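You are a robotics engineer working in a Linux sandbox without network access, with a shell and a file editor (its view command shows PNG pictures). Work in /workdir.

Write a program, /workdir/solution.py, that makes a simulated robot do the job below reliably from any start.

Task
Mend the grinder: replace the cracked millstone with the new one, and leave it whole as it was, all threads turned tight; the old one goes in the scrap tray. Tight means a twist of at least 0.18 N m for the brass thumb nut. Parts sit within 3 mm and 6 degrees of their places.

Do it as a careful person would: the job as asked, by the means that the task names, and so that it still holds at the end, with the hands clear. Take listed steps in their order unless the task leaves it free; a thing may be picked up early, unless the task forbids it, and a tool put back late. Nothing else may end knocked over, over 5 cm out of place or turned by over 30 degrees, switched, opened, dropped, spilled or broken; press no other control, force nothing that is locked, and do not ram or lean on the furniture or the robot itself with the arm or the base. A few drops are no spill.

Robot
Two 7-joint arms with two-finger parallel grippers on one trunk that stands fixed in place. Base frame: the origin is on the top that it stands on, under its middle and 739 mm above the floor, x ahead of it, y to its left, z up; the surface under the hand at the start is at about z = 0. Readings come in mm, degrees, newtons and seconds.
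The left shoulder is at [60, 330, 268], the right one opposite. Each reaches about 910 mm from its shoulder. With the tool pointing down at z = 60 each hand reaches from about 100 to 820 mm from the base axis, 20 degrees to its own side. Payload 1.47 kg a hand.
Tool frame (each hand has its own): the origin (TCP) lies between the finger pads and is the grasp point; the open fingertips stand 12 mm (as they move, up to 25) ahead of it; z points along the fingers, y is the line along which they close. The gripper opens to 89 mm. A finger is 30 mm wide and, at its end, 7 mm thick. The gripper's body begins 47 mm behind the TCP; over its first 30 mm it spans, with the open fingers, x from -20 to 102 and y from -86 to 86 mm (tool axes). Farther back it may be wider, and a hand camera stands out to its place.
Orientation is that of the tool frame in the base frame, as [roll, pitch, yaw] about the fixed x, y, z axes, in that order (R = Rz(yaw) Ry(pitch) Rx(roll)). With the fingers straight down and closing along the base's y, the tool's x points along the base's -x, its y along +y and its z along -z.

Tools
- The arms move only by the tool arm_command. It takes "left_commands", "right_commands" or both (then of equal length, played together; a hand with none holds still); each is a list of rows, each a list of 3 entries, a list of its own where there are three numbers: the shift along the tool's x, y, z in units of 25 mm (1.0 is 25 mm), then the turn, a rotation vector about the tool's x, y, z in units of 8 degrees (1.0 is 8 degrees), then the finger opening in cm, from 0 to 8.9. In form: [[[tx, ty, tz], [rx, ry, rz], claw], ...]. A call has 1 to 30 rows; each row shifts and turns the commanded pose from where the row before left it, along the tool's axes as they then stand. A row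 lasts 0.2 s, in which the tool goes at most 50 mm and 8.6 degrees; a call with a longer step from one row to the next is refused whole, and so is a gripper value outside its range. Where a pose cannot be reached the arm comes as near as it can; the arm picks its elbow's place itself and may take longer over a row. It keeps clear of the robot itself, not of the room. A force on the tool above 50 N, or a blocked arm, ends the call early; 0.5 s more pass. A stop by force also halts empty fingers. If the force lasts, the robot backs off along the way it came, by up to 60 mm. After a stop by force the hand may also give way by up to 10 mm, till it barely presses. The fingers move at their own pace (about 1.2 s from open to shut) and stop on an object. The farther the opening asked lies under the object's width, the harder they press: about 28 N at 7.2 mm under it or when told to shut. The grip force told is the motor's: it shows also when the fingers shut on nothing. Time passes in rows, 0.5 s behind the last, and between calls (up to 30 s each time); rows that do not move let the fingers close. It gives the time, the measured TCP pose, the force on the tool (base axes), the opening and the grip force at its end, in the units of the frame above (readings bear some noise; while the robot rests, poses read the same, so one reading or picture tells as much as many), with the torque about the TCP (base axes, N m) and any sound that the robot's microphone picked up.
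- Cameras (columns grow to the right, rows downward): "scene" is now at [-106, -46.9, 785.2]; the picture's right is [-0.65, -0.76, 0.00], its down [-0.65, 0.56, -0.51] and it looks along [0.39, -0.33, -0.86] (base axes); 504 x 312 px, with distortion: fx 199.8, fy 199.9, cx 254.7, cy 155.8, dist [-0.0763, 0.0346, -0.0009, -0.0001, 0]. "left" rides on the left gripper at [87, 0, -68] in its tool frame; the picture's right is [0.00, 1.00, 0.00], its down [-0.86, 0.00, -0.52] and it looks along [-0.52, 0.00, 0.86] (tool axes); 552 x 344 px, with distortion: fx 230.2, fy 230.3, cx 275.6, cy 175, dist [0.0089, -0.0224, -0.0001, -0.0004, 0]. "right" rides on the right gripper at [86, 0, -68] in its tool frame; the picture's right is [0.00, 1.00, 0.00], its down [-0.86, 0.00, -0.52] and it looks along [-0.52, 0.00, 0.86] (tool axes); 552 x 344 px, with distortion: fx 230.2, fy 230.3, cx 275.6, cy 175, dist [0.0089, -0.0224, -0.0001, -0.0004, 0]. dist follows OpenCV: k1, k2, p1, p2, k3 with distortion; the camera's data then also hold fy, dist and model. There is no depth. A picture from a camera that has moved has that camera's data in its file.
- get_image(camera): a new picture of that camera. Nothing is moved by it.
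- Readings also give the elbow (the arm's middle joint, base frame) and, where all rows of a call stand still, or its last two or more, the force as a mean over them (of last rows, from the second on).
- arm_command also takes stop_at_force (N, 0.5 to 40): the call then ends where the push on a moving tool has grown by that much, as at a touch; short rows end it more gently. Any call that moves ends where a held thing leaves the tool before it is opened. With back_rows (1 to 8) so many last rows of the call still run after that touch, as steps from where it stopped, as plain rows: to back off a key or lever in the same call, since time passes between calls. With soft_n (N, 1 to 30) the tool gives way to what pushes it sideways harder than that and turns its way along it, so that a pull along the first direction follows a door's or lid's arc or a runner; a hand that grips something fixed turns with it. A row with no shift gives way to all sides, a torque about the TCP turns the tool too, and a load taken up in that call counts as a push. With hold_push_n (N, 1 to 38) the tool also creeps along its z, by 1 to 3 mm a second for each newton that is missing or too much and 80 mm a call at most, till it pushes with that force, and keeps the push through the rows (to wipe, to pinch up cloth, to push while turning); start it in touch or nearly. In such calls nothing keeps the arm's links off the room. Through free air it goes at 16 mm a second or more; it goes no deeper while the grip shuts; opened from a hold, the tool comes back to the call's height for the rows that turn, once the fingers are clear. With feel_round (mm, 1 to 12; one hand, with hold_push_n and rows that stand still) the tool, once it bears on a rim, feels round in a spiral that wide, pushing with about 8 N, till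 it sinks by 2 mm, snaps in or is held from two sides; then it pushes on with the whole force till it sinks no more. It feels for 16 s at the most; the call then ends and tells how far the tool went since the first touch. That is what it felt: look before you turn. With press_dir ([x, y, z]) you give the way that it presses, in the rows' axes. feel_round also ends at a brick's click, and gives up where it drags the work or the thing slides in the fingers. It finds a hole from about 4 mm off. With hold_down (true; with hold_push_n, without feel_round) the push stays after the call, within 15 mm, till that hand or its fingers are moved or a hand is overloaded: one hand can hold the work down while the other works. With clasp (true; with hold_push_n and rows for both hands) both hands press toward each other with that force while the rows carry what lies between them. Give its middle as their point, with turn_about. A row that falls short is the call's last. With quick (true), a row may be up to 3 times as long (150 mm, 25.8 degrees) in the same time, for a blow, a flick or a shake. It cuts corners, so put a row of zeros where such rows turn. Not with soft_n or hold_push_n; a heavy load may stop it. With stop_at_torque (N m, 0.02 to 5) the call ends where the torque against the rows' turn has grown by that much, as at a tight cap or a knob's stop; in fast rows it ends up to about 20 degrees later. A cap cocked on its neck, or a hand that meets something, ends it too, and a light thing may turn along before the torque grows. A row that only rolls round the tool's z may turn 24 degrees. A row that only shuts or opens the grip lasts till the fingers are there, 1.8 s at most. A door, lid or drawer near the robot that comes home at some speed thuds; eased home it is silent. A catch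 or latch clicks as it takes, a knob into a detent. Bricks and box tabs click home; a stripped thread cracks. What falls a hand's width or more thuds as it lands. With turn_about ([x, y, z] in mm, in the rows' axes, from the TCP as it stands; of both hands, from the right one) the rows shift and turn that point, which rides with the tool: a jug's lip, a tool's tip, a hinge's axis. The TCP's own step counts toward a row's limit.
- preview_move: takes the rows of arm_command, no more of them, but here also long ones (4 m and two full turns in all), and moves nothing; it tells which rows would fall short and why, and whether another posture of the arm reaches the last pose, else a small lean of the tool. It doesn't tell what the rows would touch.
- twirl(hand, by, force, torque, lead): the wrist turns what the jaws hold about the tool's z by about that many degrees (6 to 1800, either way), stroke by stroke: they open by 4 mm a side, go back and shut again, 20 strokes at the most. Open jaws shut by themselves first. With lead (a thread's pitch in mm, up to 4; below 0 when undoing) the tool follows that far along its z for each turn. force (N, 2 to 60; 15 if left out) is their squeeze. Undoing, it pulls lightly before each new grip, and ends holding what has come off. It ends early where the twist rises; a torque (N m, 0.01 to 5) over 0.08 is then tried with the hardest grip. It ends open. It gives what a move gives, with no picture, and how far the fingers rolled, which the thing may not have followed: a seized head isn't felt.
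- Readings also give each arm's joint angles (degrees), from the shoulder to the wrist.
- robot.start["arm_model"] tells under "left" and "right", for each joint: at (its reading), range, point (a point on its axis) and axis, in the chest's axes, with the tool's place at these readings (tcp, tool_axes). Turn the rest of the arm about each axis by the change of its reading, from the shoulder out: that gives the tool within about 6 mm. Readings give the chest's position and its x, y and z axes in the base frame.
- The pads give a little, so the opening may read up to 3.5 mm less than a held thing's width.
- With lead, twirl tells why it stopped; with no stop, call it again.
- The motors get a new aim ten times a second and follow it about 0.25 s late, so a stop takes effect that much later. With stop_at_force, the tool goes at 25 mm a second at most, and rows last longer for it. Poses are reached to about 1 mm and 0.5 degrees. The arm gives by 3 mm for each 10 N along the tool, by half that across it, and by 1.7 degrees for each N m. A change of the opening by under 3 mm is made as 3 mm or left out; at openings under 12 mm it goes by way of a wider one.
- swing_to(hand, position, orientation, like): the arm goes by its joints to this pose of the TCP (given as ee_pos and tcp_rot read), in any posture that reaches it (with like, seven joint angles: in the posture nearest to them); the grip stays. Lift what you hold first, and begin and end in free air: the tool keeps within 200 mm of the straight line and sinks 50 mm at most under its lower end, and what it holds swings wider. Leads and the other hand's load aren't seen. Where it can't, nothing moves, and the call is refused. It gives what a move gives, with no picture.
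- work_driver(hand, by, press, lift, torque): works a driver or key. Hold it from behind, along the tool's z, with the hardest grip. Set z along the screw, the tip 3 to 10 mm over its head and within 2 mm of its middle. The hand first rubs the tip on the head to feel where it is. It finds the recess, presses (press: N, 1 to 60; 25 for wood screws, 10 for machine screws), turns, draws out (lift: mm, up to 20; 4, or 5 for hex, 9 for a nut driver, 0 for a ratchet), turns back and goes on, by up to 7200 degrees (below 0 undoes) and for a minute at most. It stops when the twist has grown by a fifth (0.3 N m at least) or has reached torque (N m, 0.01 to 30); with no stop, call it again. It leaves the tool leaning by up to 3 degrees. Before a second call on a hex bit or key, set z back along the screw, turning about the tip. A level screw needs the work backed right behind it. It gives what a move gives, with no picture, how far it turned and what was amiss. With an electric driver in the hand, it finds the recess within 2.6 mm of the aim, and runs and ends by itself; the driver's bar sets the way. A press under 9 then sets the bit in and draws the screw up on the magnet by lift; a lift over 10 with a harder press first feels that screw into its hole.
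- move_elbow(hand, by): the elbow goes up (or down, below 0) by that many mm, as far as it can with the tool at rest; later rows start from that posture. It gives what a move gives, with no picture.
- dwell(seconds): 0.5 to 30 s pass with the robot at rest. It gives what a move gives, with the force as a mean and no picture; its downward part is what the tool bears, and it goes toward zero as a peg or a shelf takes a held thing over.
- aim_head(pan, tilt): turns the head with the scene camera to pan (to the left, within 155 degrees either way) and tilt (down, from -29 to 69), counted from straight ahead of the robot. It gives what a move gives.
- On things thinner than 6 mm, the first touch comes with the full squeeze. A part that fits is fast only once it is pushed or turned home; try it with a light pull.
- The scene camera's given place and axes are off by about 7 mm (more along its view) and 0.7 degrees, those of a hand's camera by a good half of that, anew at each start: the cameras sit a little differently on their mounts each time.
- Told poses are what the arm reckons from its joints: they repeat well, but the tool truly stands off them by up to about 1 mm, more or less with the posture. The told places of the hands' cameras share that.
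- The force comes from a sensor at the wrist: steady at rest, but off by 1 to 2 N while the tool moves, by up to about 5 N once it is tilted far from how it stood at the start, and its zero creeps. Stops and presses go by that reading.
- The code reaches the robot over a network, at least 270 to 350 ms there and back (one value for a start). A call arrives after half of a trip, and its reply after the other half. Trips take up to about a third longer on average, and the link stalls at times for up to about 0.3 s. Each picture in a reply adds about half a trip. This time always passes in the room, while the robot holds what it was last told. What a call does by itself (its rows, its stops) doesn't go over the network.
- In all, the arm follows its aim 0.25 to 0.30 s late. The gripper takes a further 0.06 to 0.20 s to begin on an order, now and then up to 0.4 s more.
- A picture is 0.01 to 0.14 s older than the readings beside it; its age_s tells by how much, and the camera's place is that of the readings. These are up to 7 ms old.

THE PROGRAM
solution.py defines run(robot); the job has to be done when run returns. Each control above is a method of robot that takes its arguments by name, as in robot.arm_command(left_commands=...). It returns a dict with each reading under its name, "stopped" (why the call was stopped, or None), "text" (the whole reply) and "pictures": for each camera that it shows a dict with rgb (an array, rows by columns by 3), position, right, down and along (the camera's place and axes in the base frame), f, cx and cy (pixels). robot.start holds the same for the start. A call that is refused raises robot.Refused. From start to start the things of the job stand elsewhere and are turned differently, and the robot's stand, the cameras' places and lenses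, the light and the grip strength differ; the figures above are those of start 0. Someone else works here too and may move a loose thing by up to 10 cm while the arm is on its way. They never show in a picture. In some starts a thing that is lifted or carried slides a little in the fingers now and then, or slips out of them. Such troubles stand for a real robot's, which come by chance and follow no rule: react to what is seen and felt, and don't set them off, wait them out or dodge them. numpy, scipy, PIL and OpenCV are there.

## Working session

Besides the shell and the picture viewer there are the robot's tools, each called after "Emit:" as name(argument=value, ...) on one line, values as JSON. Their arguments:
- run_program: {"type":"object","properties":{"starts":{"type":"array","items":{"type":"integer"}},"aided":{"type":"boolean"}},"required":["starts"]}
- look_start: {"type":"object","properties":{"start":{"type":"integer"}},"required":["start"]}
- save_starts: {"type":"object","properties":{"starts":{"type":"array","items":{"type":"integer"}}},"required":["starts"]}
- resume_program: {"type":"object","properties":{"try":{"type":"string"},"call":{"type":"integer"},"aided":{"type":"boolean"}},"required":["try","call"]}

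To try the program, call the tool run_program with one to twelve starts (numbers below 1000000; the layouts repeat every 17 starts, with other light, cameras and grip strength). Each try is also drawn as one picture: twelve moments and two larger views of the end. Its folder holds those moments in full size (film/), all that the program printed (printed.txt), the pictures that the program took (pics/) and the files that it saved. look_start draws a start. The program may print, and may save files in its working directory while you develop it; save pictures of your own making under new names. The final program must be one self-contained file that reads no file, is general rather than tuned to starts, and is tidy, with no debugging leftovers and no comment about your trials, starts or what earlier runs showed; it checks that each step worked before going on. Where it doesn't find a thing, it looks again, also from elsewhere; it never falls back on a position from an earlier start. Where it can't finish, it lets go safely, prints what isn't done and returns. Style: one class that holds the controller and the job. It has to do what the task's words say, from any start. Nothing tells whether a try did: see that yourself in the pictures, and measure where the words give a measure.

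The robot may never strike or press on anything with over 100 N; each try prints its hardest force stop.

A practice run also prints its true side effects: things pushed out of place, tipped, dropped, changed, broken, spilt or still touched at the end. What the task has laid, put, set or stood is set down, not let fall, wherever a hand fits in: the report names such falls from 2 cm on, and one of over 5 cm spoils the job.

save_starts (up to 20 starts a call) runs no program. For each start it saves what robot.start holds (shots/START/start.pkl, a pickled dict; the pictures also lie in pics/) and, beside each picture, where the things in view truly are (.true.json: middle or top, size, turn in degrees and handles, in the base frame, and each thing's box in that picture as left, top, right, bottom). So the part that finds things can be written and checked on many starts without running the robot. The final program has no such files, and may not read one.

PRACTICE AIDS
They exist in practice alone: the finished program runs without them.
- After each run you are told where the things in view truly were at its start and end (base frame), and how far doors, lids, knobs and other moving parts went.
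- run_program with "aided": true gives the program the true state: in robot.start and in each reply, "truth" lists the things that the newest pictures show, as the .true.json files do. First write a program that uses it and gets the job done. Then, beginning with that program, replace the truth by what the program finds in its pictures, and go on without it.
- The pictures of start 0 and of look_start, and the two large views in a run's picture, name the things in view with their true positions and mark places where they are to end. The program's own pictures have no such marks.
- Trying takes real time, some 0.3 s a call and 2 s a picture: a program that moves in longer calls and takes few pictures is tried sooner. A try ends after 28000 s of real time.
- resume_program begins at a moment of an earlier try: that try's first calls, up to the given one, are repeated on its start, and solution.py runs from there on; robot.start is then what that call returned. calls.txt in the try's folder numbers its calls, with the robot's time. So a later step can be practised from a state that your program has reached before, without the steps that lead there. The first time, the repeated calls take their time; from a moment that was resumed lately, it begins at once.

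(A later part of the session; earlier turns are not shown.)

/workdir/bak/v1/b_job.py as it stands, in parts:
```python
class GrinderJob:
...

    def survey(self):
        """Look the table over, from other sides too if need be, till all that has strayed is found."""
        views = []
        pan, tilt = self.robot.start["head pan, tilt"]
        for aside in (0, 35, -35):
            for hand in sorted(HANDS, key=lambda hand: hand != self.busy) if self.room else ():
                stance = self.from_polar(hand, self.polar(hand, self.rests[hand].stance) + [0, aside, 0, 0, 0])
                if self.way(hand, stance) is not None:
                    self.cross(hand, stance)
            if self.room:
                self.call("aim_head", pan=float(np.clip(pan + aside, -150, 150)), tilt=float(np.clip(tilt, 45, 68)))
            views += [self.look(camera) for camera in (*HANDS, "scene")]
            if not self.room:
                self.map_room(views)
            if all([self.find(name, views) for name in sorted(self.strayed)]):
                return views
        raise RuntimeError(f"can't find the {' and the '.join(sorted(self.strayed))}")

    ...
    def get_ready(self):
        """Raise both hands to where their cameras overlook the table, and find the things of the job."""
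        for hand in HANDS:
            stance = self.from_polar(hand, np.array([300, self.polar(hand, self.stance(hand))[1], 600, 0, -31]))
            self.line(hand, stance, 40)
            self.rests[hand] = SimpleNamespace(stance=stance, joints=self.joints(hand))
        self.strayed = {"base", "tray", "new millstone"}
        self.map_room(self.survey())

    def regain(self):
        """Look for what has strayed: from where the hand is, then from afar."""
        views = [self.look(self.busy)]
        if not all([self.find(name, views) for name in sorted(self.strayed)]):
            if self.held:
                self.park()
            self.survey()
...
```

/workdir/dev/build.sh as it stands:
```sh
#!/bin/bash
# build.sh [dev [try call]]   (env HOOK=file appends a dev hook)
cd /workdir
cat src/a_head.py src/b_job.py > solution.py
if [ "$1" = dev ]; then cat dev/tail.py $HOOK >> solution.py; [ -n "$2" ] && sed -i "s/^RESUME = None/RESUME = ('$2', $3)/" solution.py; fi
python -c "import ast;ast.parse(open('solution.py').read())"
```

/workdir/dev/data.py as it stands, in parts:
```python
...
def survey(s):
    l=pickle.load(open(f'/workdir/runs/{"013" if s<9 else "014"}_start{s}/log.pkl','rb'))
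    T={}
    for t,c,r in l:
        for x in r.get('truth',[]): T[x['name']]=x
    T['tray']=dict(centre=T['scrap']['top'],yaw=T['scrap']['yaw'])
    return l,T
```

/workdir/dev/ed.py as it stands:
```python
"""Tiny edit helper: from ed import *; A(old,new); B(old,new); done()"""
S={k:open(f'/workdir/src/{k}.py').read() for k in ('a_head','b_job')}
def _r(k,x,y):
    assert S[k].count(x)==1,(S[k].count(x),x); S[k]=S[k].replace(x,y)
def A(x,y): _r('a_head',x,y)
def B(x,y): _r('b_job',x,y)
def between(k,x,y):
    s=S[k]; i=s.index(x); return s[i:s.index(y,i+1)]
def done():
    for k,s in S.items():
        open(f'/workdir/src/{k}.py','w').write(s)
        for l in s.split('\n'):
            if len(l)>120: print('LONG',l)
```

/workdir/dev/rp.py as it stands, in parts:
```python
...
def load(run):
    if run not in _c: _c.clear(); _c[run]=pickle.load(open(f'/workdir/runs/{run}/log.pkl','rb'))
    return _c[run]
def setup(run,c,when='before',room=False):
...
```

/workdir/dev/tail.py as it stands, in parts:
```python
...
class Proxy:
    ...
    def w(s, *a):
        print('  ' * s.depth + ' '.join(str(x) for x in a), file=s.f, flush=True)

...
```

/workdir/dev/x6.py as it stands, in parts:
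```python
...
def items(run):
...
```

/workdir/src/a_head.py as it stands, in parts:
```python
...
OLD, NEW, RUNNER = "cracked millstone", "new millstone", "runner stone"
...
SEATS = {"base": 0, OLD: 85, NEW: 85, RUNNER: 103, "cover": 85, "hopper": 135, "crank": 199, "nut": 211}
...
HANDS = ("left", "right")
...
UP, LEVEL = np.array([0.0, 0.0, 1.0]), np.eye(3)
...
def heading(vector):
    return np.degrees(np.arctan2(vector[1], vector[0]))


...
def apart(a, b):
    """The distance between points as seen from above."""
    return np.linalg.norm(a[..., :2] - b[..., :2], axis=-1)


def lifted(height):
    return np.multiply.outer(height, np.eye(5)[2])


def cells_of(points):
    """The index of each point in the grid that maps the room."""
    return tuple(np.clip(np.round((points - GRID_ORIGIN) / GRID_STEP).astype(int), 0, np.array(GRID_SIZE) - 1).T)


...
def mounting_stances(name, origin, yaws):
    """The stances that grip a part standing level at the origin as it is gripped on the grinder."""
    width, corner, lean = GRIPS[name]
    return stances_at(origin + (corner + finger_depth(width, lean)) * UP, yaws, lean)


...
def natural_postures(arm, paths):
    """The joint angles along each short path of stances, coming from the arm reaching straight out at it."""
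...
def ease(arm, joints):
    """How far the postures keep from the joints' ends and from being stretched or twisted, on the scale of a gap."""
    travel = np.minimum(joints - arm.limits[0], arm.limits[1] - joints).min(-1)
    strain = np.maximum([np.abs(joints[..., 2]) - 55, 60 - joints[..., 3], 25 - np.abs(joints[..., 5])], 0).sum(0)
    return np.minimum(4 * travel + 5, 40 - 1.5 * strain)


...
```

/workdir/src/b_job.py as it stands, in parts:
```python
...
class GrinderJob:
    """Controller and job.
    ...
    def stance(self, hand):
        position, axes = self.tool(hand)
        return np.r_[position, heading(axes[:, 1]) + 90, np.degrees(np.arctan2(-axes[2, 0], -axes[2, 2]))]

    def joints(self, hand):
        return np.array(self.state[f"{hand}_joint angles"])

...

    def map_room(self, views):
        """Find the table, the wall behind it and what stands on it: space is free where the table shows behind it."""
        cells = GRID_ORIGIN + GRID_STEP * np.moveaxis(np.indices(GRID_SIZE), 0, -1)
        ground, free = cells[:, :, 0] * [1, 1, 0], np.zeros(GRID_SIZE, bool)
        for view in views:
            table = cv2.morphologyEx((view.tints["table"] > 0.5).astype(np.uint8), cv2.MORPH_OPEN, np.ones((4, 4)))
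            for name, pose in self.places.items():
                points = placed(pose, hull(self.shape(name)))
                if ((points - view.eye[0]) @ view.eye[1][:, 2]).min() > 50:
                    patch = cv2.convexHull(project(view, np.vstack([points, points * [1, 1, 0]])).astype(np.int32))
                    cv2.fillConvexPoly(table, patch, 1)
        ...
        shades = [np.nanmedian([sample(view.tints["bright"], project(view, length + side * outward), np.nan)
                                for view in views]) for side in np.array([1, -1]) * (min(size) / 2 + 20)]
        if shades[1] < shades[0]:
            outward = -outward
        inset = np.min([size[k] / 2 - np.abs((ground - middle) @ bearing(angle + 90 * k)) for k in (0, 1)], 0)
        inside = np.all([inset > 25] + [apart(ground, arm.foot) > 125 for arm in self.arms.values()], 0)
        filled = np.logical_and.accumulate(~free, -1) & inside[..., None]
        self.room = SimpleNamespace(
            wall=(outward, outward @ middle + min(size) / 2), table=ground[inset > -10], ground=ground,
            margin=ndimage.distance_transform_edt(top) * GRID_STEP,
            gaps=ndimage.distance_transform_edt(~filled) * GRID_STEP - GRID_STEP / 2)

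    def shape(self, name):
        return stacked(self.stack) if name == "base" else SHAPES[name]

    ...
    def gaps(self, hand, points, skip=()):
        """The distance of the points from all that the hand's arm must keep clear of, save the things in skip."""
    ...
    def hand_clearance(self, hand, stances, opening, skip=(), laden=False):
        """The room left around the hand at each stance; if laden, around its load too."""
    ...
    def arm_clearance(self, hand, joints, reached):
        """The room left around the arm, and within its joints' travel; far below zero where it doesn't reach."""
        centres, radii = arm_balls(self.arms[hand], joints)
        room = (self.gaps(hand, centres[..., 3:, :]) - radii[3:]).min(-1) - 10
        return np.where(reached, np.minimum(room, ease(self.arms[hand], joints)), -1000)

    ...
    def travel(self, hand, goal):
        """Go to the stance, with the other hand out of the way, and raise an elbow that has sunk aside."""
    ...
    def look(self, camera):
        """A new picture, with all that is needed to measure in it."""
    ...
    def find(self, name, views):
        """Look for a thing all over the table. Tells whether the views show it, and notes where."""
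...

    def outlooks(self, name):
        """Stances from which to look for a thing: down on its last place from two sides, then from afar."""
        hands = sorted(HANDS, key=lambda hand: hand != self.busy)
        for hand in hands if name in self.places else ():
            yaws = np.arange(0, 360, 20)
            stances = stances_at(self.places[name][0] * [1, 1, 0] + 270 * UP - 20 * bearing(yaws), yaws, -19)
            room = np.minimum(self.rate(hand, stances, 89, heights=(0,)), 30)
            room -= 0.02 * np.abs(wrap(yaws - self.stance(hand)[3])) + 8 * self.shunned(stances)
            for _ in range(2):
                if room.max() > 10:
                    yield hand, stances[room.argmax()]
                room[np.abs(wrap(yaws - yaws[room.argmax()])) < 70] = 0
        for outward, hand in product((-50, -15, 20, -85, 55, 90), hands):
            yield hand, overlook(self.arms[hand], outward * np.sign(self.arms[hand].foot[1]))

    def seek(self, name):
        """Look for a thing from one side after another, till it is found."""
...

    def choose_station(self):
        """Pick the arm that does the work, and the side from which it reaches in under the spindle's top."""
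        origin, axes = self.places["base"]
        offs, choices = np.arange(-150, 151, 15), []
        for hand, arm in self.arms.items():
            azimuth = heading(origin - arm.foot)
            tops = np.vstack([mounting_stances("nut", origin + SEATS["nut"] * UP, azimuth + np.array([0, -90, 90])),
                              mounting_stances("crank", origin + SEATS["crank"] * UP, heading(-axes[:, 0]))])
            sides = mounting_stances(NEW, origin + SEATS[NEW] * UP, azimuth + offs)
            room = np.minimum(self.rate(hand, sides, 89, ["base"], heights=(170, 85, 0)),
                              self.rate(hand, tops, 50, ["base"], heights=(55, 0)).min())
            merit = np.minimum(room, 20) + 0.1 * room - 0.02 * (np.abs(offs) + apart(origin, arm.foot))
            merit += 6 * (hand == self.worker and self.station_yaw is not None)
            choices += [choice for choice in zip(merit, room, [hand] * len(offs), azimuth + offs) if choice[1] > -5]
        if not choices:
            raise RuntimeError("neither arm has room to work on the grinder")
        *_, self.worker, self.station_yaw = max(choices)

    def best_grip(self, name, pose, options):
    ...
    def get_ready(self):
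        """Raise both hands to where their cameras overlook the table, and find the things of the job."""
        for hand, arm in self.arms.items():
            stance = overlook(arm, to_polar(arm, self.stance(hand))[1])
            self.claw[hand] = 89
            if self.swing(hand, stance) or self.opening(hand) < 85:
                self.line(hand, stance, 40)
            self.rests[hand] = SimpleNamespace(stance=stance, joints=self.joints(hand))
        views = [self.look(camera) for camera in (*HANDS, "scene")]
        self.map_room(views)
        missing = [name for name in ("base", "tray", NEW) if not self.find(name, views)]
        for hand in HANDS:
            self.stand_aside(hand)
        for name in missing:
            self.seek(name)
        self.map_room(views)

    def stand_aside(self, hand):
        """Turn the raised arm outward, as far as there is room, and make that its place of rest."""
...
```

Emit:
run_program(starts=[420,421,422,423,424,1037,2501,7777,12345,54321,99991,314159], aided=false)

```text
start 420: the program ran to its end; ended at 886 s after 352 calls; force stops 0; side effects: none; picture: runs/042_start420/film.png
truly, at the start (base frame, mm): new millstone middle [147.0, 29.0, 9.0], turned 1.0 degrees; stone cover middle [155.0, 170.0, 116.0], turned -90.0 degrees; grinder hopper middle [155.0, 170.0, 163.0], turned -90.0 degrees; grinder crank middle [155.0, 132.0, 219.0], turned -90.0 degrees; brass thumb nut middle [155.0, 170.0, 219.0], turned -90.0 degrees; scrap top [8.0, -147.0, 4.0], turned -108.0 degrees; grinder leaflet middle [515.0, -77.0, 133.0], turned -91.0 degrees
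truly, at the end (base frame, mm): grey runner stone middle [158.0, 169.0, 112.0], turned -43.0 degrees; stone cover middle [158.0, 170.0, 116.0], turned -41.0 degrees; grinder hopper middle [158.0, 170.0, 163.0], turned -44.0 degrees; grinder crank middle [157.0, 132.0, 219.0], turned -90.0 degrees; brass thumb nut middle [157.0, 169.0, 219.0], turned -17.0 degrees; cracked millstone middle [8.0, -148.0, 13.0], turned -65.0 degrees; scrap top [8.0, -147.0, 4.0], turned -108.0 degrees
Trying again, as the runner stone slipped out of the fingers.

start 421: the program ran to its end; ended at 824 s after 328 calls; force stops 0; side effects: none; picture: runs/042_start421/film.png
truly, at the start (base frame, mm): new millstone middle [267.0, -45.0, 9.0], turned -120.0 degrees; grey runner stone middle [205.0, 120.0, 112.0], turned -90.0 degrees; stone cover middle [205.0, 120.0, 116.0], turned -90.0 degrees; grinder hopper middle [205.0, 120.0, 163.0], turned -90.0 degrees; grinder crank middle [205.0, 82.0, 219.0], turned -90.0 degrees; brass thumb nut middle [205.0, 120.0, 219.0], turned -90.0 degrees; scrap top [167.0, -194.0, 4.0], turned -70.0 degrees; grinder leaflet middle [535.0, -81.0, 133.0], turned -92.0 degrees; grinder base middle [205.0, 120.0, 109.0], turned -90.0 degrees
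truly, at the end (base frame, mm): grey runner stone middle [206.0, 120.0, 112.0], turned -60.0 degrees; stone cover middle [206.0, 119.0, 116.0], turned -65.0 degrees; grinder hopper middle [206.0, 119.0, 163.0], turned -59.0 degrees; grinder crank middle [206.0, 82.0, 219.0], turned -90.0 degrees; brass thumb nut middle [206.0, 120.0, 219.0], turned 24.0 degrees; cracked millstone middle [163.0, -194.0, 13.0], turned -75.0 degrees; scrap top [167.0, -194.0, 4.0], turned -70.0 degrees

start 422: the program ran to its end; ended at 852 s after 342 calls; force stops 0; side effects: none; picture: runs/042_start422/film.png
truly, at the start (base frame, mm): new millstone middle [343.0, -182.0, 9.0], turned 113.0 degrees; grey runner stone middle [201.0, -124.0, 112.0], turned -45.0 degrees; stone cover middle [201.0, -124.0, 116.0], turned -45.0 degrees; grinder hopper middle [201.0, -124.0, 163.0], turned -45.0 degrees; grinder crank middle [228.0, -150.0, 219.0], turned -45.0 degrees; brass thumb nut middle [201.0, -124.0, 219.0], turned -45.0 degrees; scrap top [422.0, -416.0, 4.0], turned -21.0 degrees; grinder base middle [201.0, -124.0, 109.0], turned -45.0 degrees; grinder leaflet middle [551.0, -96.0, 133.0], turned -57.0 degrees
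truly, at the end (base frame, mm): new millstone middle [202.0, -124.0, 94.0], turned -126.0 degrees; stone cover middle [202.0, -122.0, 116.0], turned -47.0 degrees; grinder hopper middle [202.0, -122.0, 163.0], turned -73.0 degrees; grinder crank middle [228.0, -150.0, 219.0], turned -45.0 degrees; brass thumb nut middle [202.0, -124.0, 219.0], turned 63.0 degrees; cracked millstone middle [420.0, -416.0, 13.0], turned -114.0 degrees; scrap top [422.0, -416.0, 4.0], turned -21.0 degrees
Trying again, as the new millstone slipped out of the fingers.
Trying again, as the hopper isn't where it was.

start 423: the program ran to its end; ended at 835 s after 337 calls; force stops 0; side effects: none; picture: runs/042_start423/film.png
truly, at the start (base frame, mm): new millstone middle [214.0, -239.0, 9.0], turned 153.0 degrees; grey runner stone middle [166.0, -88.0, 112.0], turned -45.0 degrees; stone cover middle [166.0, -88.0, 116.0], turned -45.0 degrees; grinder hopper middle [166.0, -88.0, 163.0], turned -45.0 degrees; grinder crank middle [193.0, -115.0, 219.0], turned -45.0 degrees; brass thumb nut middle [166.0, -88.0, 219.0], turned -45.0 degrees; scrap top [392.0, -384.0, 4.0], turned -27.0 degrees; grinder base middle [166.0, -88.0, 109.0], turned -45.0 degrees
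truly, at the end (base frame, mm): new millstone middle [168.0, -88.0, 94.0], turned -142.0 degrees; stone cover middle [168.0, -88.0, 116.0], turned -36.0 degrees; grinder hopper middle [169.0, -88.0, 163.0], turned -100.0 degrees; grinder crank middle [194.0, -115.0, 219.0], turned -45.0 degrees; brass thumb nut middle [167.0, -89.0, 219.0], turned -14.0 degrees; cracked millstone middle [393.0, -385.0, 13.0], turned -131.0 degrees; scrap top [392.0, -384.0, 4.0], turned -27.0 degrees
Trying again, as the nut slipped out of the fingers.

start 424: the program ran to its end; ended at 27 s after 8 calls; force stops 0; side effects: none; picture: runs/042_start424/film.png
truly, at the start (base frame, mm): new millstone middle [202.0, 16.0, 9.0], turned -159.0 degrees; grey runner stone middle [155.0, 170.0, 112.0], turned -90.0 degrees; stone cover middle [155.0, 170.0, 116.0], turned -90.0 degrees; grinder hopper middle [155.0, 170.0, 163.0], turned -90.0 degrees; grinder crank middle [155.0, 132.0, 219.0], turned -90.0 degrees; brass thumb nut middle [155.0, 170.0, 219.0], turned -90.0 degrees; scrap top [80.0, -170.0, 4.0], turned -85.0 degrees; grinder base middle [155.0, 170.0, 109.0], turned -90.0 degrees; grinder leaflet middle [500.0, -70.0, 133.0], turned -98.0 degrees
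truly, at the end (base frame, mm): new millstone middle [202.0, 16.0, 9.0], turned -159.0 degrees; stone cover middle [155.0, 170.0, 116.0], turned -90.0 degrees; grinder hopper middle [155.0, 170.0, 163.0], turned -90.0 degrees; grinder crank middle [155.0, 132.0, 219.0], turned -90.0 degrees; brass thumb nut middle [155.0, 170.0, 219.0], turned -90.0 degrees; scrap top [80.0, -170.0, 4.0], turned -85.0 degrees
Stopped, as neither arm has room to work on the grinder. Not done: the new millstone isn't on the grinder; the cracked millstone isn't in the tray.

start 1037: the program ran to its end; ended at 810 s after 328 calls; force stops 0; side effects: none; picture: runs/042_start1037/film.png
truly, at the start (base frame, mm): new millstone middle [309.0, -299.0, 9.0], turned 163.0 degrees; stone cover middle [201.0, -194.0, 116.0], turned -45.0 degrees; grinder hopper middle [201.0, -194.0, 163.0], turned -45.0 degrees; grinder crank middle [228.0, -221.0, 219.0], turned -45.0 degrees; brass thumb nut middle [201.0, -194.0, 219.0], turned -45.0 degrees; scrap top [393.0, -468.0, 4.0], turned 135.0 degrees; grinder leaflet middle [614.0, -279.0, 133.0], turned -48.0 degrees; scrap tray middle [393.0, -468.0, 11.0], turned 135.0 degrees
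truly, at the end (base frame, mm): new millstone middle [200.0, -194.0, 94.0], turned -142.0 degrees; stone cover middle [201.0, -193.0, 116.0], turned -46.0 degrees; grinder hopper middle [200.0, -193.0, 163.0], turned -42.0 degrees; grinder crank middle [228.0, -220.0, 219.0], turned -45.0 degrees; brass thumb nut middle [201.0, -194.0, 219.0], turned 31.0 degrees; cracked millstone middle [394.0, -468.0, 13.0], turned -109.0 degrees; scrap top [393.0, -468.0, 4.0], turned 135.0 degrees

start 2501: the program ran to its end; ended at 801 s after 325 calls; force stops 0; side effects: none; picture: runs/042_start2501/film.png
truly, at the start (base frame, mm): new millstone middle [276.0, -345.0, 9.0], turned -131.0 degrees; grey runner stone middle [166.0, -159.0, 112.0], turned -45.0 degrees; stone cover middle [166.0, -159.0, 116.0], turned -45.0 degrees; grinder hopper middle [166.0, -159.0, 163.0], turned -45.0 degrees; grinder crank middle [193.0, -186.0, 219.0], turned -45.0 degrees; brass thumb nut middle [166.0, -159.0, 219.0], turned -45.0 degrees; scrap top [357.0, -482.0, 4.0], turned -43.0 degrees; grinder base middle [166.0, -159.0, 109.0], turned -45.0 degrees
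truly, at the end (base frame, mm): new millstone middle [168.0, -161.0, 94.0], turned -81.0 degrees; stone cover middle [167.0, -159.0, 116.0], turned 43.0 degrees; grinder hopper middle [168.0, -159.0, 163.0], turned -41.0 degrees; grinder crank middle [194.0, -187.0, 219.0], turned -46.0 degrees; brass thumb nut middle [167.0, -160.0, 219.0], turned 36.0 degrees; cracked millstone middle [356.0, -481.0, 13.0], turned -134.0 degrees; scrap top [357.0, -482.0, 4.0], turned -43.0 degrees

start 7777: the program ran to its end; ended at 859 s after 342 calls; force stops 0; side effects: none; picture: runs/042_start7777/film.png
truly, at the start (base frame, mm): new millstone middle [424.0, 77.0, 9.0], turned 84.0 degrees; grey runner stone middle [265.0, 131.0, 112.0], turned 45.0 degrees; stone cover middle [265.0, 131.0, 116.0], turned 45.0 degrees; grinder hopper middle [265.0, 131.0, 163.0], turned 45.0 degrees; grinder crank middle [292.0, 157.0, 219.0], turned 45.0 degrees; brass thumb nut middle [265.0, 131.0, 219.0], turned 45.0 degrees; scrap top [528.0, 283.0, 4.0], turned 66.0 degrees; grinder leaflet middle [350.0, 543.0, 133.0], turned 60.0 degrees
truly, at the end (base frame, mm): grey runner stone middle [265.0, 132.0, 112.0], turned 52.0 degrees; stone cover middle [265.0, 131.0, 116.0], turned 45.0 degrees; grinder hopper middle [265.0, 131.0, 163.0], turned 43.0 degrees; grinder crank middle [291.0, 158.0, 219.0], turned 45.0 degrees; brass thumb nut middle [265.0, 131.0, 219.0], turned -125.0 degrees; cracked millstone middle [529.0, 282.0, 13.0], turned 85.0 degrees; scrap top [528.0, 283.0, 4.0], turned 66.0 degrees; grinder base middle [265.0, 131.0, 109.0], turned 45.0 degrees; scrap tray middle [528.0, 283.0, 11.0], turned 66.0 degrees
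Trying again, as the cracked millstone slipped out of the fingers.
Trying again, as the nut slipped out of the fingers.

start 12345: the program ran to its end; ended at 863 s after 344 calls; force stops 0; side effects: none; picture: runs/042_start12345/film.png
truly, at the start (base frame, mm): new millstone middle [375.0, -282.0, 9.0], turned -149.0 degrees; grey runner stone middle [201.0, -194.0, 112.0], turned -45.0 degrees; stone cover middle [201.0, -194.0, 116.0], turned -45.0 degrees; grinder hopper middle [201.0, -194.0, 163.0], turned -45.0 degrees; grinder crank middle [228.0, -221.0, 219.0], turned -45.0 degrees; brass thumb nut middle [201.0, -194.0, 219.0], turned -45.0 degrees; scrap top [254.0, -442.0, 4.0], turned 174.0 degrees; grinder leaflet middle [525.0, -161.0, 133.0], turned -44.0 degrees; grinder base middle [201.0, -194.0, 109.0], turned -45.0 degrees
truly, at the end (base frame, mm): new millstone middle [202.0, -194.0, 94.0], turned -45.0 degrees; stone cover middle [202.0, -194.0, 116.0], turned -42.0 degrees; grinder hopper middle [202.0, -193.0, 163.0], turned -45.0 degrees; grinder crank middle [228.0, -220.0, 219.0], turned -46.0 degrees; brass thumb nut middle [202.0, -194.0, 219.0], turned 49.0 degrees; cracked millstone middle [257.0, -443.0, 13.0], turned -109.0 degrees; scrap top [254.0, -442.0, 4.0], turned 174.0 degrees

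start 54321: the program ran to its end; ended at 824 s after 330 calls; force stops 0; side effects: none; picture: runs/042_start54321/film.png
truly, at the start (base frame, mm): new millstone middle [275.0, -281.0, 9.0], turned -27.0 degrees; grey runner stone middle [255.0, -130.0, 112.0], turned -90.0 degrees; stone cover middle [255.0, -130.0, 116.0], turned -90.0 degrees; grinder hopper middle [255.0, -130.0, 163.0], turned -90.0 degrees; grinder crank middle [255.0, -168.0, 219.0], turned -90.0 degrees; brass thumb nut middle [255.0, -130.0, 219.0], turned -90.0 degrees; scrap top [257.0, -450.0, 4.0], turned -89.0 degrees; grinder leaflet middle [525.0, -423.0, 133.0], turned -87.0 degrees; scrap tray middle [257.0, -450.0, 11.0], turned -89.0 degrees; grinder base middle [255.0, -130.0, 109.0], turned -90.0 degrees
truly, at the end (base frame, mm): new millstone middle [255.0, -129.0, 94.0], turned -1.0 degrees; stone cover middle [255.0, -129.0, 116.0], turned -49.0 degrees; grinder hopper middle [255.0, -128.0, 163.0], turned -82.0 degrees; grinder crank middle [255.0, -167.0, 219.0], turned -90.0 degrees; brass thumb nut middle [255.0, -130.0, 219.0], turned 10.0 degrees; cracked millstone middle [256.0, -446.0, 13.0], turned 174.0 degrees; scrap top [257.0, -450.0, 4.0], turned -89.0 degrees
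Trying again, as the cover isn't where it was.

start 99991: the program ran to its end; ended at 882 s after 348 calls; force stops 0; side effects: none; picture: runs/042_start99991/film.png
truly, at the start (base frame, mm): new millstone middle [343.0, -182.0, 9.0], turned 113.0 degrees; grey runner stone middle [201.0, -124.0, 112.0], turned -45.0 degrees; stone cover middle [201.0, -124.0, 116.0], turned -45.0 degrees; grinder hopper middle [201.0, -124.0, 163.0], turned -45.0 degrees; grinder crank middle [228.0, -150.0, 219.0], turned -45.0 degrees; brass thumb nut middle [201.0, -124.0, 219.0], turned -45.0 degrees; scrap top [422.0, -416.0, 4.0], turned -21.0 degrees; scrap tray middle [422.0, -416.0, 11.0], turned -21.0 degrees; grinder base middle [201.0, -124.0, 109.0], turned -45.0 degrees; grinder leaflet middle [551.0, -96.0, 133.0], turned -57.0 degrees
truly, at the end (base frame, mm): new millstone middle [201.0, -122.0, 94.0], turned -142.0 degrees; stone cover middle [201.0, -122.0, 116.0], turned -47.0 degrees; grinder hopper middle [200.0, -122.0, 163.0], turned -35.0 degrees; grinder crank middle [228.0, -149.0, 219.0], turned -45.0 degrees; brass thumb nut middle [201.0, -122.0, 219.0], turned 8.0 degrees; cracked millstone middle [424.0, -417.0, 13.0], turned -111.0 degrees; scrap top [422.0, -416.0, 4.0], turned -21.0 degrees

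start 314159: the program ran to its end; ended at 835 s after 328 calls; force stops 0; side effects: none; picture: runs/042_start314159/film.png
truly, at the start (base frame, mm): new millstone middle [202.0, 16.0, 9.0], turned -159.0 degrees; grey runner stone middle [155.0, 170.0, 112.0], turned -90.0 degrees; stone cover middle [155.0, 170.0, 116.0], turned -90.0 degrees; grinder hopper middle [155.0, 170.0, 163.0], turned -90.0 degrees; grinder crank middle [155.0, 132.0, 219.0], turned -90.0 degrees; brass thumb nut middle [155.0, 170.0, 219.0], turned -90.0 degrees; scrap top [80.0, -170.0, 4.0], turned -85.0 degrees; grinder leaflet middle [500.0, -70.0, 133.0], turned -98.0 degrees
truly, at the end (base frame, mm): grey runner stone middle [156.0, 169.0, 112.0], turned -89.0 degrees; stone cover middle [156.0, 169.0, 116.0], turned -60.0 degrees; grinder hopper middle [156.0, 169.0, 163.0], turned -56.0 degrees; grinder crank middle [155.0, 132.0, 219.0], turned -91.0 degrees; brass thumb nut middle [155.0, 170.0, 219.0], turned 41.0 degrees; cracked millstone middle [80.0, -170.0, 13.0], turned -31.0 degrees; scrap top [80.0, -170.0, 4.0], turned -85.0 degrees
```

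```bash
cd /workdir; cat dev/h5.py; cat dev/rp.py | head -50; HOOK=dev/h5.py dev/build.sh dev; cat runs/042_start424/calls.txt; ls runs/042_start424/pics
```

```text
def HOOK(job, P):
    """Stop after the first close look at the grinder."""
    f0 = GrinderJob.inspect
    def f(self):
        f0(self); P.w('JOINTS', [r.joints for r in self.rests.values()]); self.tight = True
    GrinderJob.inspect = f
"""Replay helpers: contexts of the locate calls of a dev run.  rp.py scale run:call,call[b|t|l]"""
import sys,pickle,copy,re; sys.path[:0]=['/workdir/dev']
exec(open('/workdir/src/a_head.py').read()+open('/workdir/src/b_job.py').read())
np.set_printoptions(precision=1, suppress=True, linewidth=220)
_t=open('/workdir/dev/tail.py').read(); exec(_t[_t.index('TRUE ='):_t.index('def run(robot)')])
class Fake:
    Refused=ValueError
    def __init__(s,start): s.start=start; s.next=None
    def get_image(s,camera): return s.next
_c={}
def load(run):
    if run not in _c: _c.clear(); _c[run]=pickle.load(open(f'/workdir/runs/{run}/log.pkl','rb'))
    return _c[run]
def setup(run,c,when='before',room=False):
    L=load(run)['log']; r=Fake(L[0][2]); j=GrinderJob(r); d=copy.deepcopy(c[when])
    j.state.update(d.pop('state')); vars(j).update(d)
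    if room:
        V=[]; keep=j.places; st=dict(j.state); held=j.held; j.held=None; offs=copy.deepcopy(j.offsets)
        j.places=[x for x in load(run)['ctx'] if x['fn']=='find'][2]['after']['places']; stack=j.stack; j.stack=['base',*STRIPPING[::-1]]
        n0=[e[0] for e in L].index('get_image')
        for n in range(1,n0): j.state.update(L[n][2])
        for n in range(n0,n0+3): r.next=L[n][2]; V.append(j.look(L[n][1]['camera']))
        j.map_room(V); j.places=keep; j.state=st; j.held=held; j.stack=stack; j.offsets=offs
    n=c['call']
    while L[n][0]!='get_image': n-=1
    r.next=L[n][2]; r.truth=c['truth']; return j,j.look(L[n][1]['camera']),r
def ctx_at(run,call,fn=None):
    return [c for c in load(run)['ctx'] if c['call']<=call and (fn is None or c['fn']==fn)][-1]
def overlay(v,items,sc=4,size=(70,70),centre=None,gam=0.6,flip=True,sp=2.5,txt=''):
    allp=[]
    for shape,pose in items:
        P,_=in_sight(without(v,'load'),shape,pose,sp); allp.append(project(v,P@pose[1].T+pose[0]))
    c=((allp[0].min(0)+allp[0].max(0))/2 if len(allp[0]) else np.array([276,172.])) if centre is None else centre
    M=np.array([[-sc,0,sc*(size[0]+c[0])],[0,-sc,sc*(size[1]+c[1])]],float)
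    im=cv2.warpAffine((255*(v.rgb[...,::-1]/255.)**gam).astype(np.uint8),M,(int(2*sc*size[0]),int(2*sc*size[1])),flags=cv2.INTER_CUBIC)
    for q,col in zip(allp,[(255,255,0),(0,0,255),(0,255,0)]):
        for u in q@M[:,:2].T+M[:,2]: cv2.circle(im,(int(round(u[0])),int(round(u[1]))),1,col,-1)
    cv2.putText(im,txt,(4,14),0,0.5,(0,255,255),1)
    return im
def save(ims,cols):
    while len(ims)%cols: ims.append(ims[0]*0)
    cv2.imwrite('/workdir/view/b.png',np.vstack([np.hstack(ims[i:i+cols]) for i in range(0,len(ims),cols)]))
def show(run,c,sc=3,size=(80,80),prior=False):
    j,v,r=setup(run,c); items=[]; name=c['what']
    shape=stacked(j.stack,['base']) if name=='base' else stacked(j.stack,[name],-SEATS[name]) if c['fn']=='locate_top' else SHAPES[name]
    if 'result' in c: items.append((shape,c['result']))
    if prior or not items:
        p=j.load_pose() if c['fn']=='locate_load' else (j.places['base'][0]+(SEATS[name]+j.proud)*UP,j.places['base'][1]) if c['fn']=='locate_top' else j.places.get(name)
        if p is not None: items.append((shape,p))
    if not items: items=[(shape,upright([0,0,0]))]
1 3.5 s swing_to
2 6.9 s swing_to
3 7.3 s get_image
4 7.9 s get_image
5 8.5 s get_image
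6 21.7 s arm_command
7 26.0 s arm_command
8 27.3 s arm_command
000_left.json
000_left.png
000_right.json
000_right.png
000_scene.json
000_scene.png
004_left.json
004_left.png
005_right.json
005_right.png
006_scene.json
006_scene.png
```

Emit:
run_program(starts=[424], aided=true)

```text
start 424: the program ran to its end; ended at 26 s after 8 calls; force stops 0; side effects: none; picture: runs/043_start424/film.png
truly, at the start (base frame, mm): new millstone middle [202.0, 16.0, 9.0], turned -159.0 degrees; grey runner stone middle [155.0, 170.0, 112.0], turned -90.0 degrees; stone cover middle [155.0, 170.0, 116.0], turned -90.0 degrees; grinder hopper middle [155.0, 170.0, 163.0], turned -90.0 degrees; grinder crank middle [155.0, 132.0, 219.0], turned -90.0 degrees; brass thumb nut middle [155.0, 170.0, 219.0], turned -90.0 degrees; scrap top [80.0, -170.0, 4.0], turned -85.0 degrees; grinder base middle [155.0, 170.0, 109.0], turned -90.0 degrees; grinder leaflet middle [500.0, -70.0, 133.0], turned -98.0 degrees
truly, at the end (base frame, mm): new millstone middle [202.0, 16.0, 9.0], turned -159.0 degrees; stone cover middle [155.0, 170.0, 116.0], turned -90.0 degrees; grinder hopper middle [155.0, 170.0, 163.0], turned -90.0 degrees; grinder crank middle [155.0, 132.0, 219.0], turned -90.0 degrees; brass thumb nut middle [155.0, 170.0, 219.0], turned -90.0 degrees; scrap top [80.0, -170.0, 4.0], turned -85.0 degrees
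Stopped, as neither arm has room to work on the grinder. Not done: the new millstone isn't on the grinder; the cracked millstone isn't in the tray.
calls 9 time 25.6 cpu 10 tight False #7 neither arm has room to work on grinder
```

```bash
cd /workdir && export OMP_NUM_THREADS=1 OPENBLAS_NUM_THREADS=1 && cut -c1-170 runs/043_start424/log.txt | grep -v "joints allow"; cat > dev/room.py <<'E'
# room.py RUN : survey pictures + occupancy map
exec(open('/workdir/dev/rp.py').read().split("if __name__")[0])
run=sys.argv[1]; D=load(run); L=D['log']; c=[x for x in D['ctx'] if x['fn']=='find'][2]
j,v,r=setup(run,c,'after',room=True)
print('wall',j.room.wall)
H=((j.room.gaps<0).sum(-1)*10).astype(np.uint8); im=cv2.applyColorMap(H,cv2.COLORMAP_JET); im[(j.room.margin>0)&(H==0)]=(90,90,90)
for n,p in j.places.items(): i=cells_of(p[0][None]); im[i[0],i[1]]=255
im=cv2.resize(im[::-1,::-1],None,fx=2.15,fy=2.15,interpolation=cv2.INTER_NEAREST)
pics=[e[2]['pictures'][e[1]['camera']]['rgb'][...,::-1] for e in L if e[0]=='get_image'][:3]
pad=lambda a:cv2.copyMakeBorder(np.ascontiguousarray(a),0,344-a.shape[0],0,552-a.shape[1],0)
cv2.imwrite('/workdir/view/b.png',np.vstack([np.hstack([pad(pics[0]),pad(pics[1])]),np.hstack([pad(pics[2]),pad(im)])]))
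E
python dev/room.py 043_start424
```

```text
#1 4s swing_to l  [353.3 264.6 600.3] [-12.7 -31.1   0.2] F [0.1 0.6 0.1] Tz -0.04 op 88.8 
#2 7s swing_to r  [231.4 -84.  600.1] [ 55.  -30.9  -0. ] F [-0.2  1.1 -0.5] Tz -0.06 op 88.8 
#3 pic left
= mount left [ 91.7  -3.1 -69.3] 0.75 {'s': 0.95, 'f': 0.75}
#4 pic right
= mount right [ 82.7   5.  -65.8] 0.78 {'s': 0.93, 'f': 0.78}
#5 pic scene
= find base at [150. 171.   0.] yaw -90.0 tilt 0.0 ERR [-2.   4.7  0. ] true yaw -90.0 tilt 0 {'s': 0.73}  5.5s
= find tray at [  78. -164.    0.] yaw 96.0 tilt 0.0 ERR [3.8 5.1 0. ] true yaw -85.0 tilt 0 {'s': 0.84}  3.4s
= find new millstone at [206.  22.   0.] yaw 0.0 tilt 0.0 ERR [7.2 0.2 0. ] true yaw -159.0 tilt 0 {'s': 0.99}  0.2s
#6 20s cmd l n=8 [325.2 468.  600.3] [ 27.8 -30.9   0.1] F [0.6 0.8 0.2] Tz -0.01 op 88.8 
#7 24s cmd r n=16 [ 332.1 -456.1  599.4] [-24.7 -31.   -0.3] F [-0.3  0.2 -0.2] Tz -0.02 op 88.8 
> inspect 
  > choose_station 
    !! choose_station RuntimeError('neither arm has room to work on the grinder') 
> leave 
  > back_off 
    #8 26s cmd r n=1 [ 332.1 -456.   599.3] [-24.6 -31.   -0.3] F [-0.2  0.1 -0.3] Tz -0.01 op 88.8 
wall (array([1., 0., 0.]), np.float64(677.6302826670145))
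```

View /workdir/view/b.png

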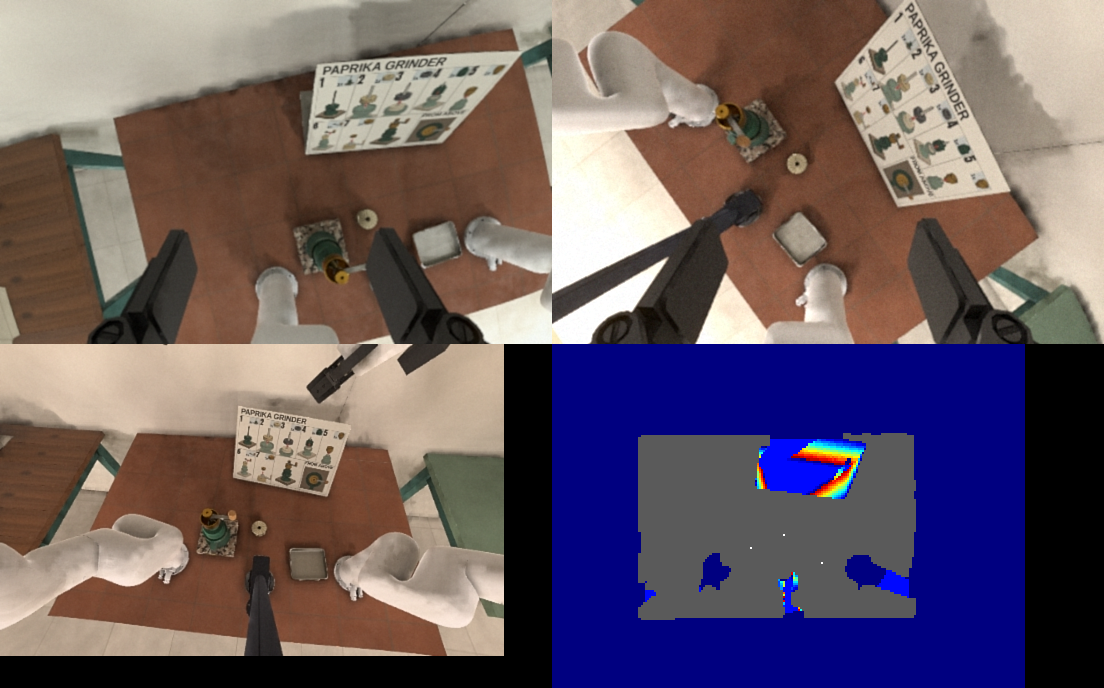

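```bash
cd /workdir && export OMP_NUM_THREADS=1 OPENBLAS_NUM_THREADS=1 && cat > dev/z21.py <<'E'
exec(open('/workdir/dev/rp.py').read().split("if __name__")[0])
np.set_printoptions(precision=0)
for run in sys.argv[1:]:
    D=load(run); L=D['log']; c=[x for x in D['ctx'] if x['fn']=='find'][2]
    j,v,r=setup(run,c,'after',room=True)
    for e in L[6:8]:
        if e[0]=='arm_command':
            j.state.update(e[2]); h='left' if 'left_commands' in e[1] else 'right'; j.rests[h]=SimpleNamespace(stance=j.stance(h),joints=j.joints(h))
    origin,axes=j.places['base']; print(run,origin,j.robot.start['pictures']['scene']['position']); offs=np.arange(-150,151,15)
    for hand,arm in j.arms.items():
        az=heading(origin-arm.foot)
        tops=np.vstack([mounting_stances("nut",origin+SEATS["nut"]*UP,az+np.array([0,-90,90])),mounting_stances("crank",origin+SEATS["crank"]*UP,heading(-axes[:,0]))])
        sides=mounting_stances(NEW,origin+SEATS[NEW]*UP,az+offs)
        for nm,st,op,hs in (('tops',tops,50,(55,0)),('sides',sides,89,(170,85,0))):
            p=st[:,None]+lifted(hs); q=natural_postures(arm,p)
            print(hand,nm,'hand',j.hand_clearance(hand,p,op,['base']).min(-1)); print('       arm',np.maximum(j.arm_clearance(hand,*q).min(-1),-99))
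E
python dev/z21.py 043_start424 038_start322; sed -n '/^def ease/,/^def overlook/p' src/a_head.py
```

```text
043_start424 [150. 171.   0.] [-92.   6. 782.]
left tops hand [79. 43. 43.  9.]
       arm [ -3.  23. -23. -25.]
left sides hand [-21.   9.  20.  21.  29.  41.  49.  63.  73.  85.  90.  85.  73.  63.  56.  43.  29.  21.  20.   9. -21.]
       arm [-99. -99. -99.   5.  14.  -5. -24. -42. -53. -43. -25.  -6.  13.  19.  19.  19.  15.  -5. -99. -99. -99.]
right tops hand [-15.  14. -18. -31.]
       arm [40. 40. 40. 34.]
right sides hand [  37.   50.   40.   27.   17.    9.   -1.  -16.  -26.  -28.  -34.  -57.  -86. -104.  -90.  -62.  -36.  -27.  -26.  -18.   -3.]
       arm [-37. -19.   1.  19.  19.  19.  19.  19. -99. -99. -99. -99. -99. -86. -80. -63. -41. -20.  -6.   6. -12.]
038_start322 [164. 189.   0.] [-94. -16. 782.]
left tops hand [73. 36. 36.  7.]
       arm [40. 40. 40. 40.]
left sides hand [-27.   3.  13.  14.  22.  36.  49.  56.  66.  78.  91.  78.  66.  56.  49.  36.  22.  14.  13.   3. -27.]
       arm [-99. -99. -99. -99.   5. -14. -33. -49. -51. -36. -17.   3.  19.  19.  19.  19.  19. -99. -99. -99. -99.]
right tops hand [-157. -145. -157. -162.]
       arm [-99. -99. -99. -99.]
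right sides hand [-121. -119. -120. -121. -118. -114. -110. -105. -100.  -94.  -88.  -82.  -78.  -83.  -97.  -82.  -86.  -92.  -98. -104. -109.]
       arm [-99. -99. -99. -99. -99. -99. -98. -99. -99. -99. -99. -99. -99. -96. -95. -72. -73. -77. -81. -87. -92.]
def ease(arm, joints):
    """How far the postures keep from the joints' ends and from being stretched or twisted, on the scale of a gap."""
    travel = np.minimum(joints - arm.limits[0], arm.limits[1] - joints).min(-1)
    strain = np.maximum([np.abs(joints[..., 2]) - 55, 60 - joints[..., 3], 25 - np.abs(joints[..., 5])], 0).sum(0)
    return np.minimum(4 * travel + 5, 40 - 1.5 * strain)


def arm_balls(arm, joints):
    """Balls (centres, radii) that cover the arm from its shoulder to its wrist."""
    _, _, points, directions = arm_frames(arm, joints.reshape(-1, 7))
    shoulder, elbow, wrist, last = points[:, 1], points[:, 3], points[:, 5], points[:, 6]
    bend = wrist + directions[:, 4] * ((elbow - wrist) * directions[:, 4]).sum(-1, keepdims=True)
    balls = [(shoulder + side * directions[:, 1], 68) for side in (-40, 40)]
    balls += [(shoulder + (elbow - shoulder) * t, 68) for t in (0.25, 0.5, 0.75, 1)]
    balls += [(bend + (wrist - bend) * t, 55) for t in (0, 0.25, 0.5, 0.75, 1)] + [(last, 50)]
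    centres = np.stack([centre for centre, _ in balls], 1)
    return centres.reshape(joints.shape[:-1] + centres.shape[1:]), np.array([radius for _, radius in balls])


def overlook(arm, azimuth):
```

```bash
cd /workdir && export OMP_NUM_THREADS=1 OPENBLAS_NUM_THREADS=1 && cat > dev/z22.py <<'E'
exec(open('/workdir/dev/rp.py').read().split("if __name__")[0])
np.set_printoptions(precision=0)
for run in ('043_start424','038_start322'):
  D=load(run); L=D['log']; c=[x for x in D['ctx'] if x['fn']=='find'][2]
  j,v,r=setup(run,c,'after',room=True); arm=j.arms['left']; print(run,arm.foot,arm.at)
  for o in ([150,171,0.],[155,170,0.]):
    origin=np.array(o); az=heading(origin-arm.foot)
    tops=np.vstack([mounting_stances("nut",origin+SEATS["nut"]*UP,az+np.array([0,90])),mounting_stances("crank",origin+SEATS["crank"]*UP,90.)])
    p=tops[:,None]+lifted((55,0)); q,ok=natural_postures(arm,p)
    print(o,round(float(apart(origin,arm.foot))))
    for k in range(3): print('  ',q[k,0],q[k,1],ease(arm,q[k]))
print(arm.limits)
L=load('038_start322')['log']
print([np.round(L[n][2]['left_joint angles']).tolist() for n in (8,12,20,24) if 'left_joint angles' in L[n][2]])
E
python dev/z22.py; sed -n '/^def natural_postures/,/^def ease/p' src/a_head.py | tail -6
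```

```text
043_start424 [ 60. 330.   0.] [  74.  -55.  -24.  117.  -21.  114. -130.]
[150, 171, 0.0] 183
   [ 60. -62.  -0. 150.  -0.  92.  -0.] [ 60. -64.  -0. 160.  -0.  84.  -0.] [40. 40.]
   [ 40. -63.  11. 150.  10.  93.  75.] [ 42. -66.  13. 160.  12.  86.  75.] [40. 40.]
   [ 27. -67.  18. 152.  17.  94. 126.] [ 29. -70.  21. 161.  20.  88. 126.] [40. 40.]
[155, 170, 0.0] 186
   [ 59. -61.  -0. 150.  -0.  91.  -0.] [ 59. -64.  -0. 160.  -0.  84.  -0.] [40. 40.]
   [ 39. -63.  11. 150.  10.  93.  76.] [ 40. -65.  13. 160.  12.  85.  76.] [40. 40.]
   [ 27. -66.  18. 151.  17.  94. 125.] [ 28. -69.  21. 161.  20.  87. 125.] [40. 40.]
038_start322 [ 60. 330.   0.] [-54. -22.  20.  94.   8. 107. 146.]
[150, 171, 0.0] 183
   [ 60. -62.   0. 150.  -0.  92.   0.] [ 60. -65.   0. 160.  -0.  84.   0.] [40. 40.]
   [ 40. -63.  11. 150.  10.  93.  75.] [ 42. -66.  13. 160.  12.  86.  75.] [40. 40.]
   [ 27. -67.  18. 152.  17.  94. 126.] [ 29. -70.  21. 161.  20.  88. 126.] [40. 40.]
[155, 170, 0.0] 186
   [ 59. -61.   0. 150.  -0.  91.   0.] [ 59. -64.   0. 160.  -0.  84.   0.] [40. 40.]
   [ 39. -63.  11. 150.  10.  93.  76.] [ 40. -65.  13. 160.  12.  85.  76.] [40. 40.]
   [ 27. -66.  18. 151.  17.  94. 125.] [ 28. -69.  21. 161.  20.  87. 125.] [40. 40.]
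[[-171. -112. -171.    1. -171.  -91. -171.]
 [ 171.  114.  171.  177.  171.  174.  171.]]
[[40.0, -64.0, 7.0, 152.0, 7.0, 93.0, -10.0], [43.0, -64.0, 11.0, 159.0, 10.0, 85.0, -12.0], [70.0, -64.0, -7.0, 160.0, -7.0, 84.0, -76.0], [16.0, -72.0, 27.0, 158.0, 26.0, 93.0, 57.0]]
    lead_in = start[:, None] + (goal - start)[:, None] * np.linspace(0, 1, 10)[:, None]
    joints, reached = postures(arm, seed, np.concatenate([from_polar(arm, lead_in), paths], 1))
    return joints[:, 10:], reached[:, 10:]


def ease(arm, joints):
```

```bash
cd /workdir && export OMP_NUM_THREADS=1 OPENBLAS_NUM_THREADS=1 && PYTHONPATH=dev python - <<'E'
from ed import *
B('''    def map_room(self, views):
        """Find the table, the wall behind it and what stands on it: space is free where the table shows behind it."""
''','''    def survey(self):
        """Map the room anew, with what the three cameras show now and what they have shown before."""
        self.map_room((self.room.views if self.room else []) + [self.look(camera) for camera in (*HANDS, "scene")])

    def map_room(self, views):
        """Find the table, the wall behind it and what stands on it: space is free where the table shows behind it."""
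''')
B('''            wall=(outward, outward @ middle + min(size) / 2), table=ground[inset > -10], ground=ground,''',
  '''            views=views, wall=(outward, outward @ middle + min(size) / 2), table=ground[inset > -10], ground=ground,''')
B('''        views = [self.look(camera) for camera in (*HANDS, "scene")]
        self.map_room(views)
        missing = [name for name in ("base", "tray", NEW) if not self.find(name, views)]
        for hand in HANDS:
            self.stand_aside(hand)
        for name in missing:
            self.seek(name)
        self.map_room(views)
''','''        self.survey()
        missing = [name for name in ("base", "tray", NEW) if not self.find(name, self.room.views)]
        for hand in HANDS:
            self.stand_aside(hand)
        for name in missing:
            self.seek(name)
        self.survey()
''')
B('''    def choose_station(self):
        """Pick the arm that does the work, and the side from which it reaches in under the spindle's top."""
        origin, axes''','''    def stations(self):
        """The arms and sides with room to reach in under the spindle's top, each as (merit, room, hand, yaw)."""
        origin, axes''')
B('''        if not choices:
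            raise RuntimeError("neither arm has room to work on the grinder")
        *_, self.worker, self.station_yaw = max(choices)
''','''        return choices

    def choose_station(self):
        """Pick the arm that does the work, and its side. What seems in the way may only have been hidden so far."""
        for hand, stance in self.outlooks():
            choices = self.stations()
            if choices:
                *_, self.worker, self.station_yaw = max(choices)
                return
            with suppress(LookupError):
                self.travel(hand, stance)
                self.survey()
        raise RuntimeError("neither arm has room to work on the grinder")
''')
B('''    def outlooks(self, name):
        """Stances from which to look for a thing: down on its last place from two sides, then from afar."""''','''    def outlooks(self, name=None):
        """Stances from which to look around: down on the named thing's last place from two sides, then from afar."""''')
done()
E
cat > dev/h5.py <<'E'
def HOOK(job, P):
    """Stop after the first close look at the grinder; tell the station's room and the map's phantoms."""
    f0 = GrinderJob.inspect
    def tell(self):
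        cells = self.room.ground[(self.room.gaps[..., 1] < 0)]
        far = cells[(cells @ self.room.wall[0] < self.room.wall[1] - 300) & (np.hypot(*cells.T[:2]) > 180)]
        best = max(self.stations(), default=(0, -99, '-', 0))
        return f'{len(cells)}/{len(far)} {best[2][0]}{best[1]:.0f}'
    def f(self):
        f0(self); a = tell(self); w = self.room.wall; self.tight = True; room = self.room
        self.map_room(room.views[:3]); print('6v', a, '3v', tell(self), 'views', len(room.views), 'wall', round(heading(w[0])), round(w[1]), round(self.room.wall[1]), end=' '); self.room = room
    GrinderJob.inspect = f
E
HOOK=dev/h5.py dev/build.sh dev
```

```text
(no output)
```

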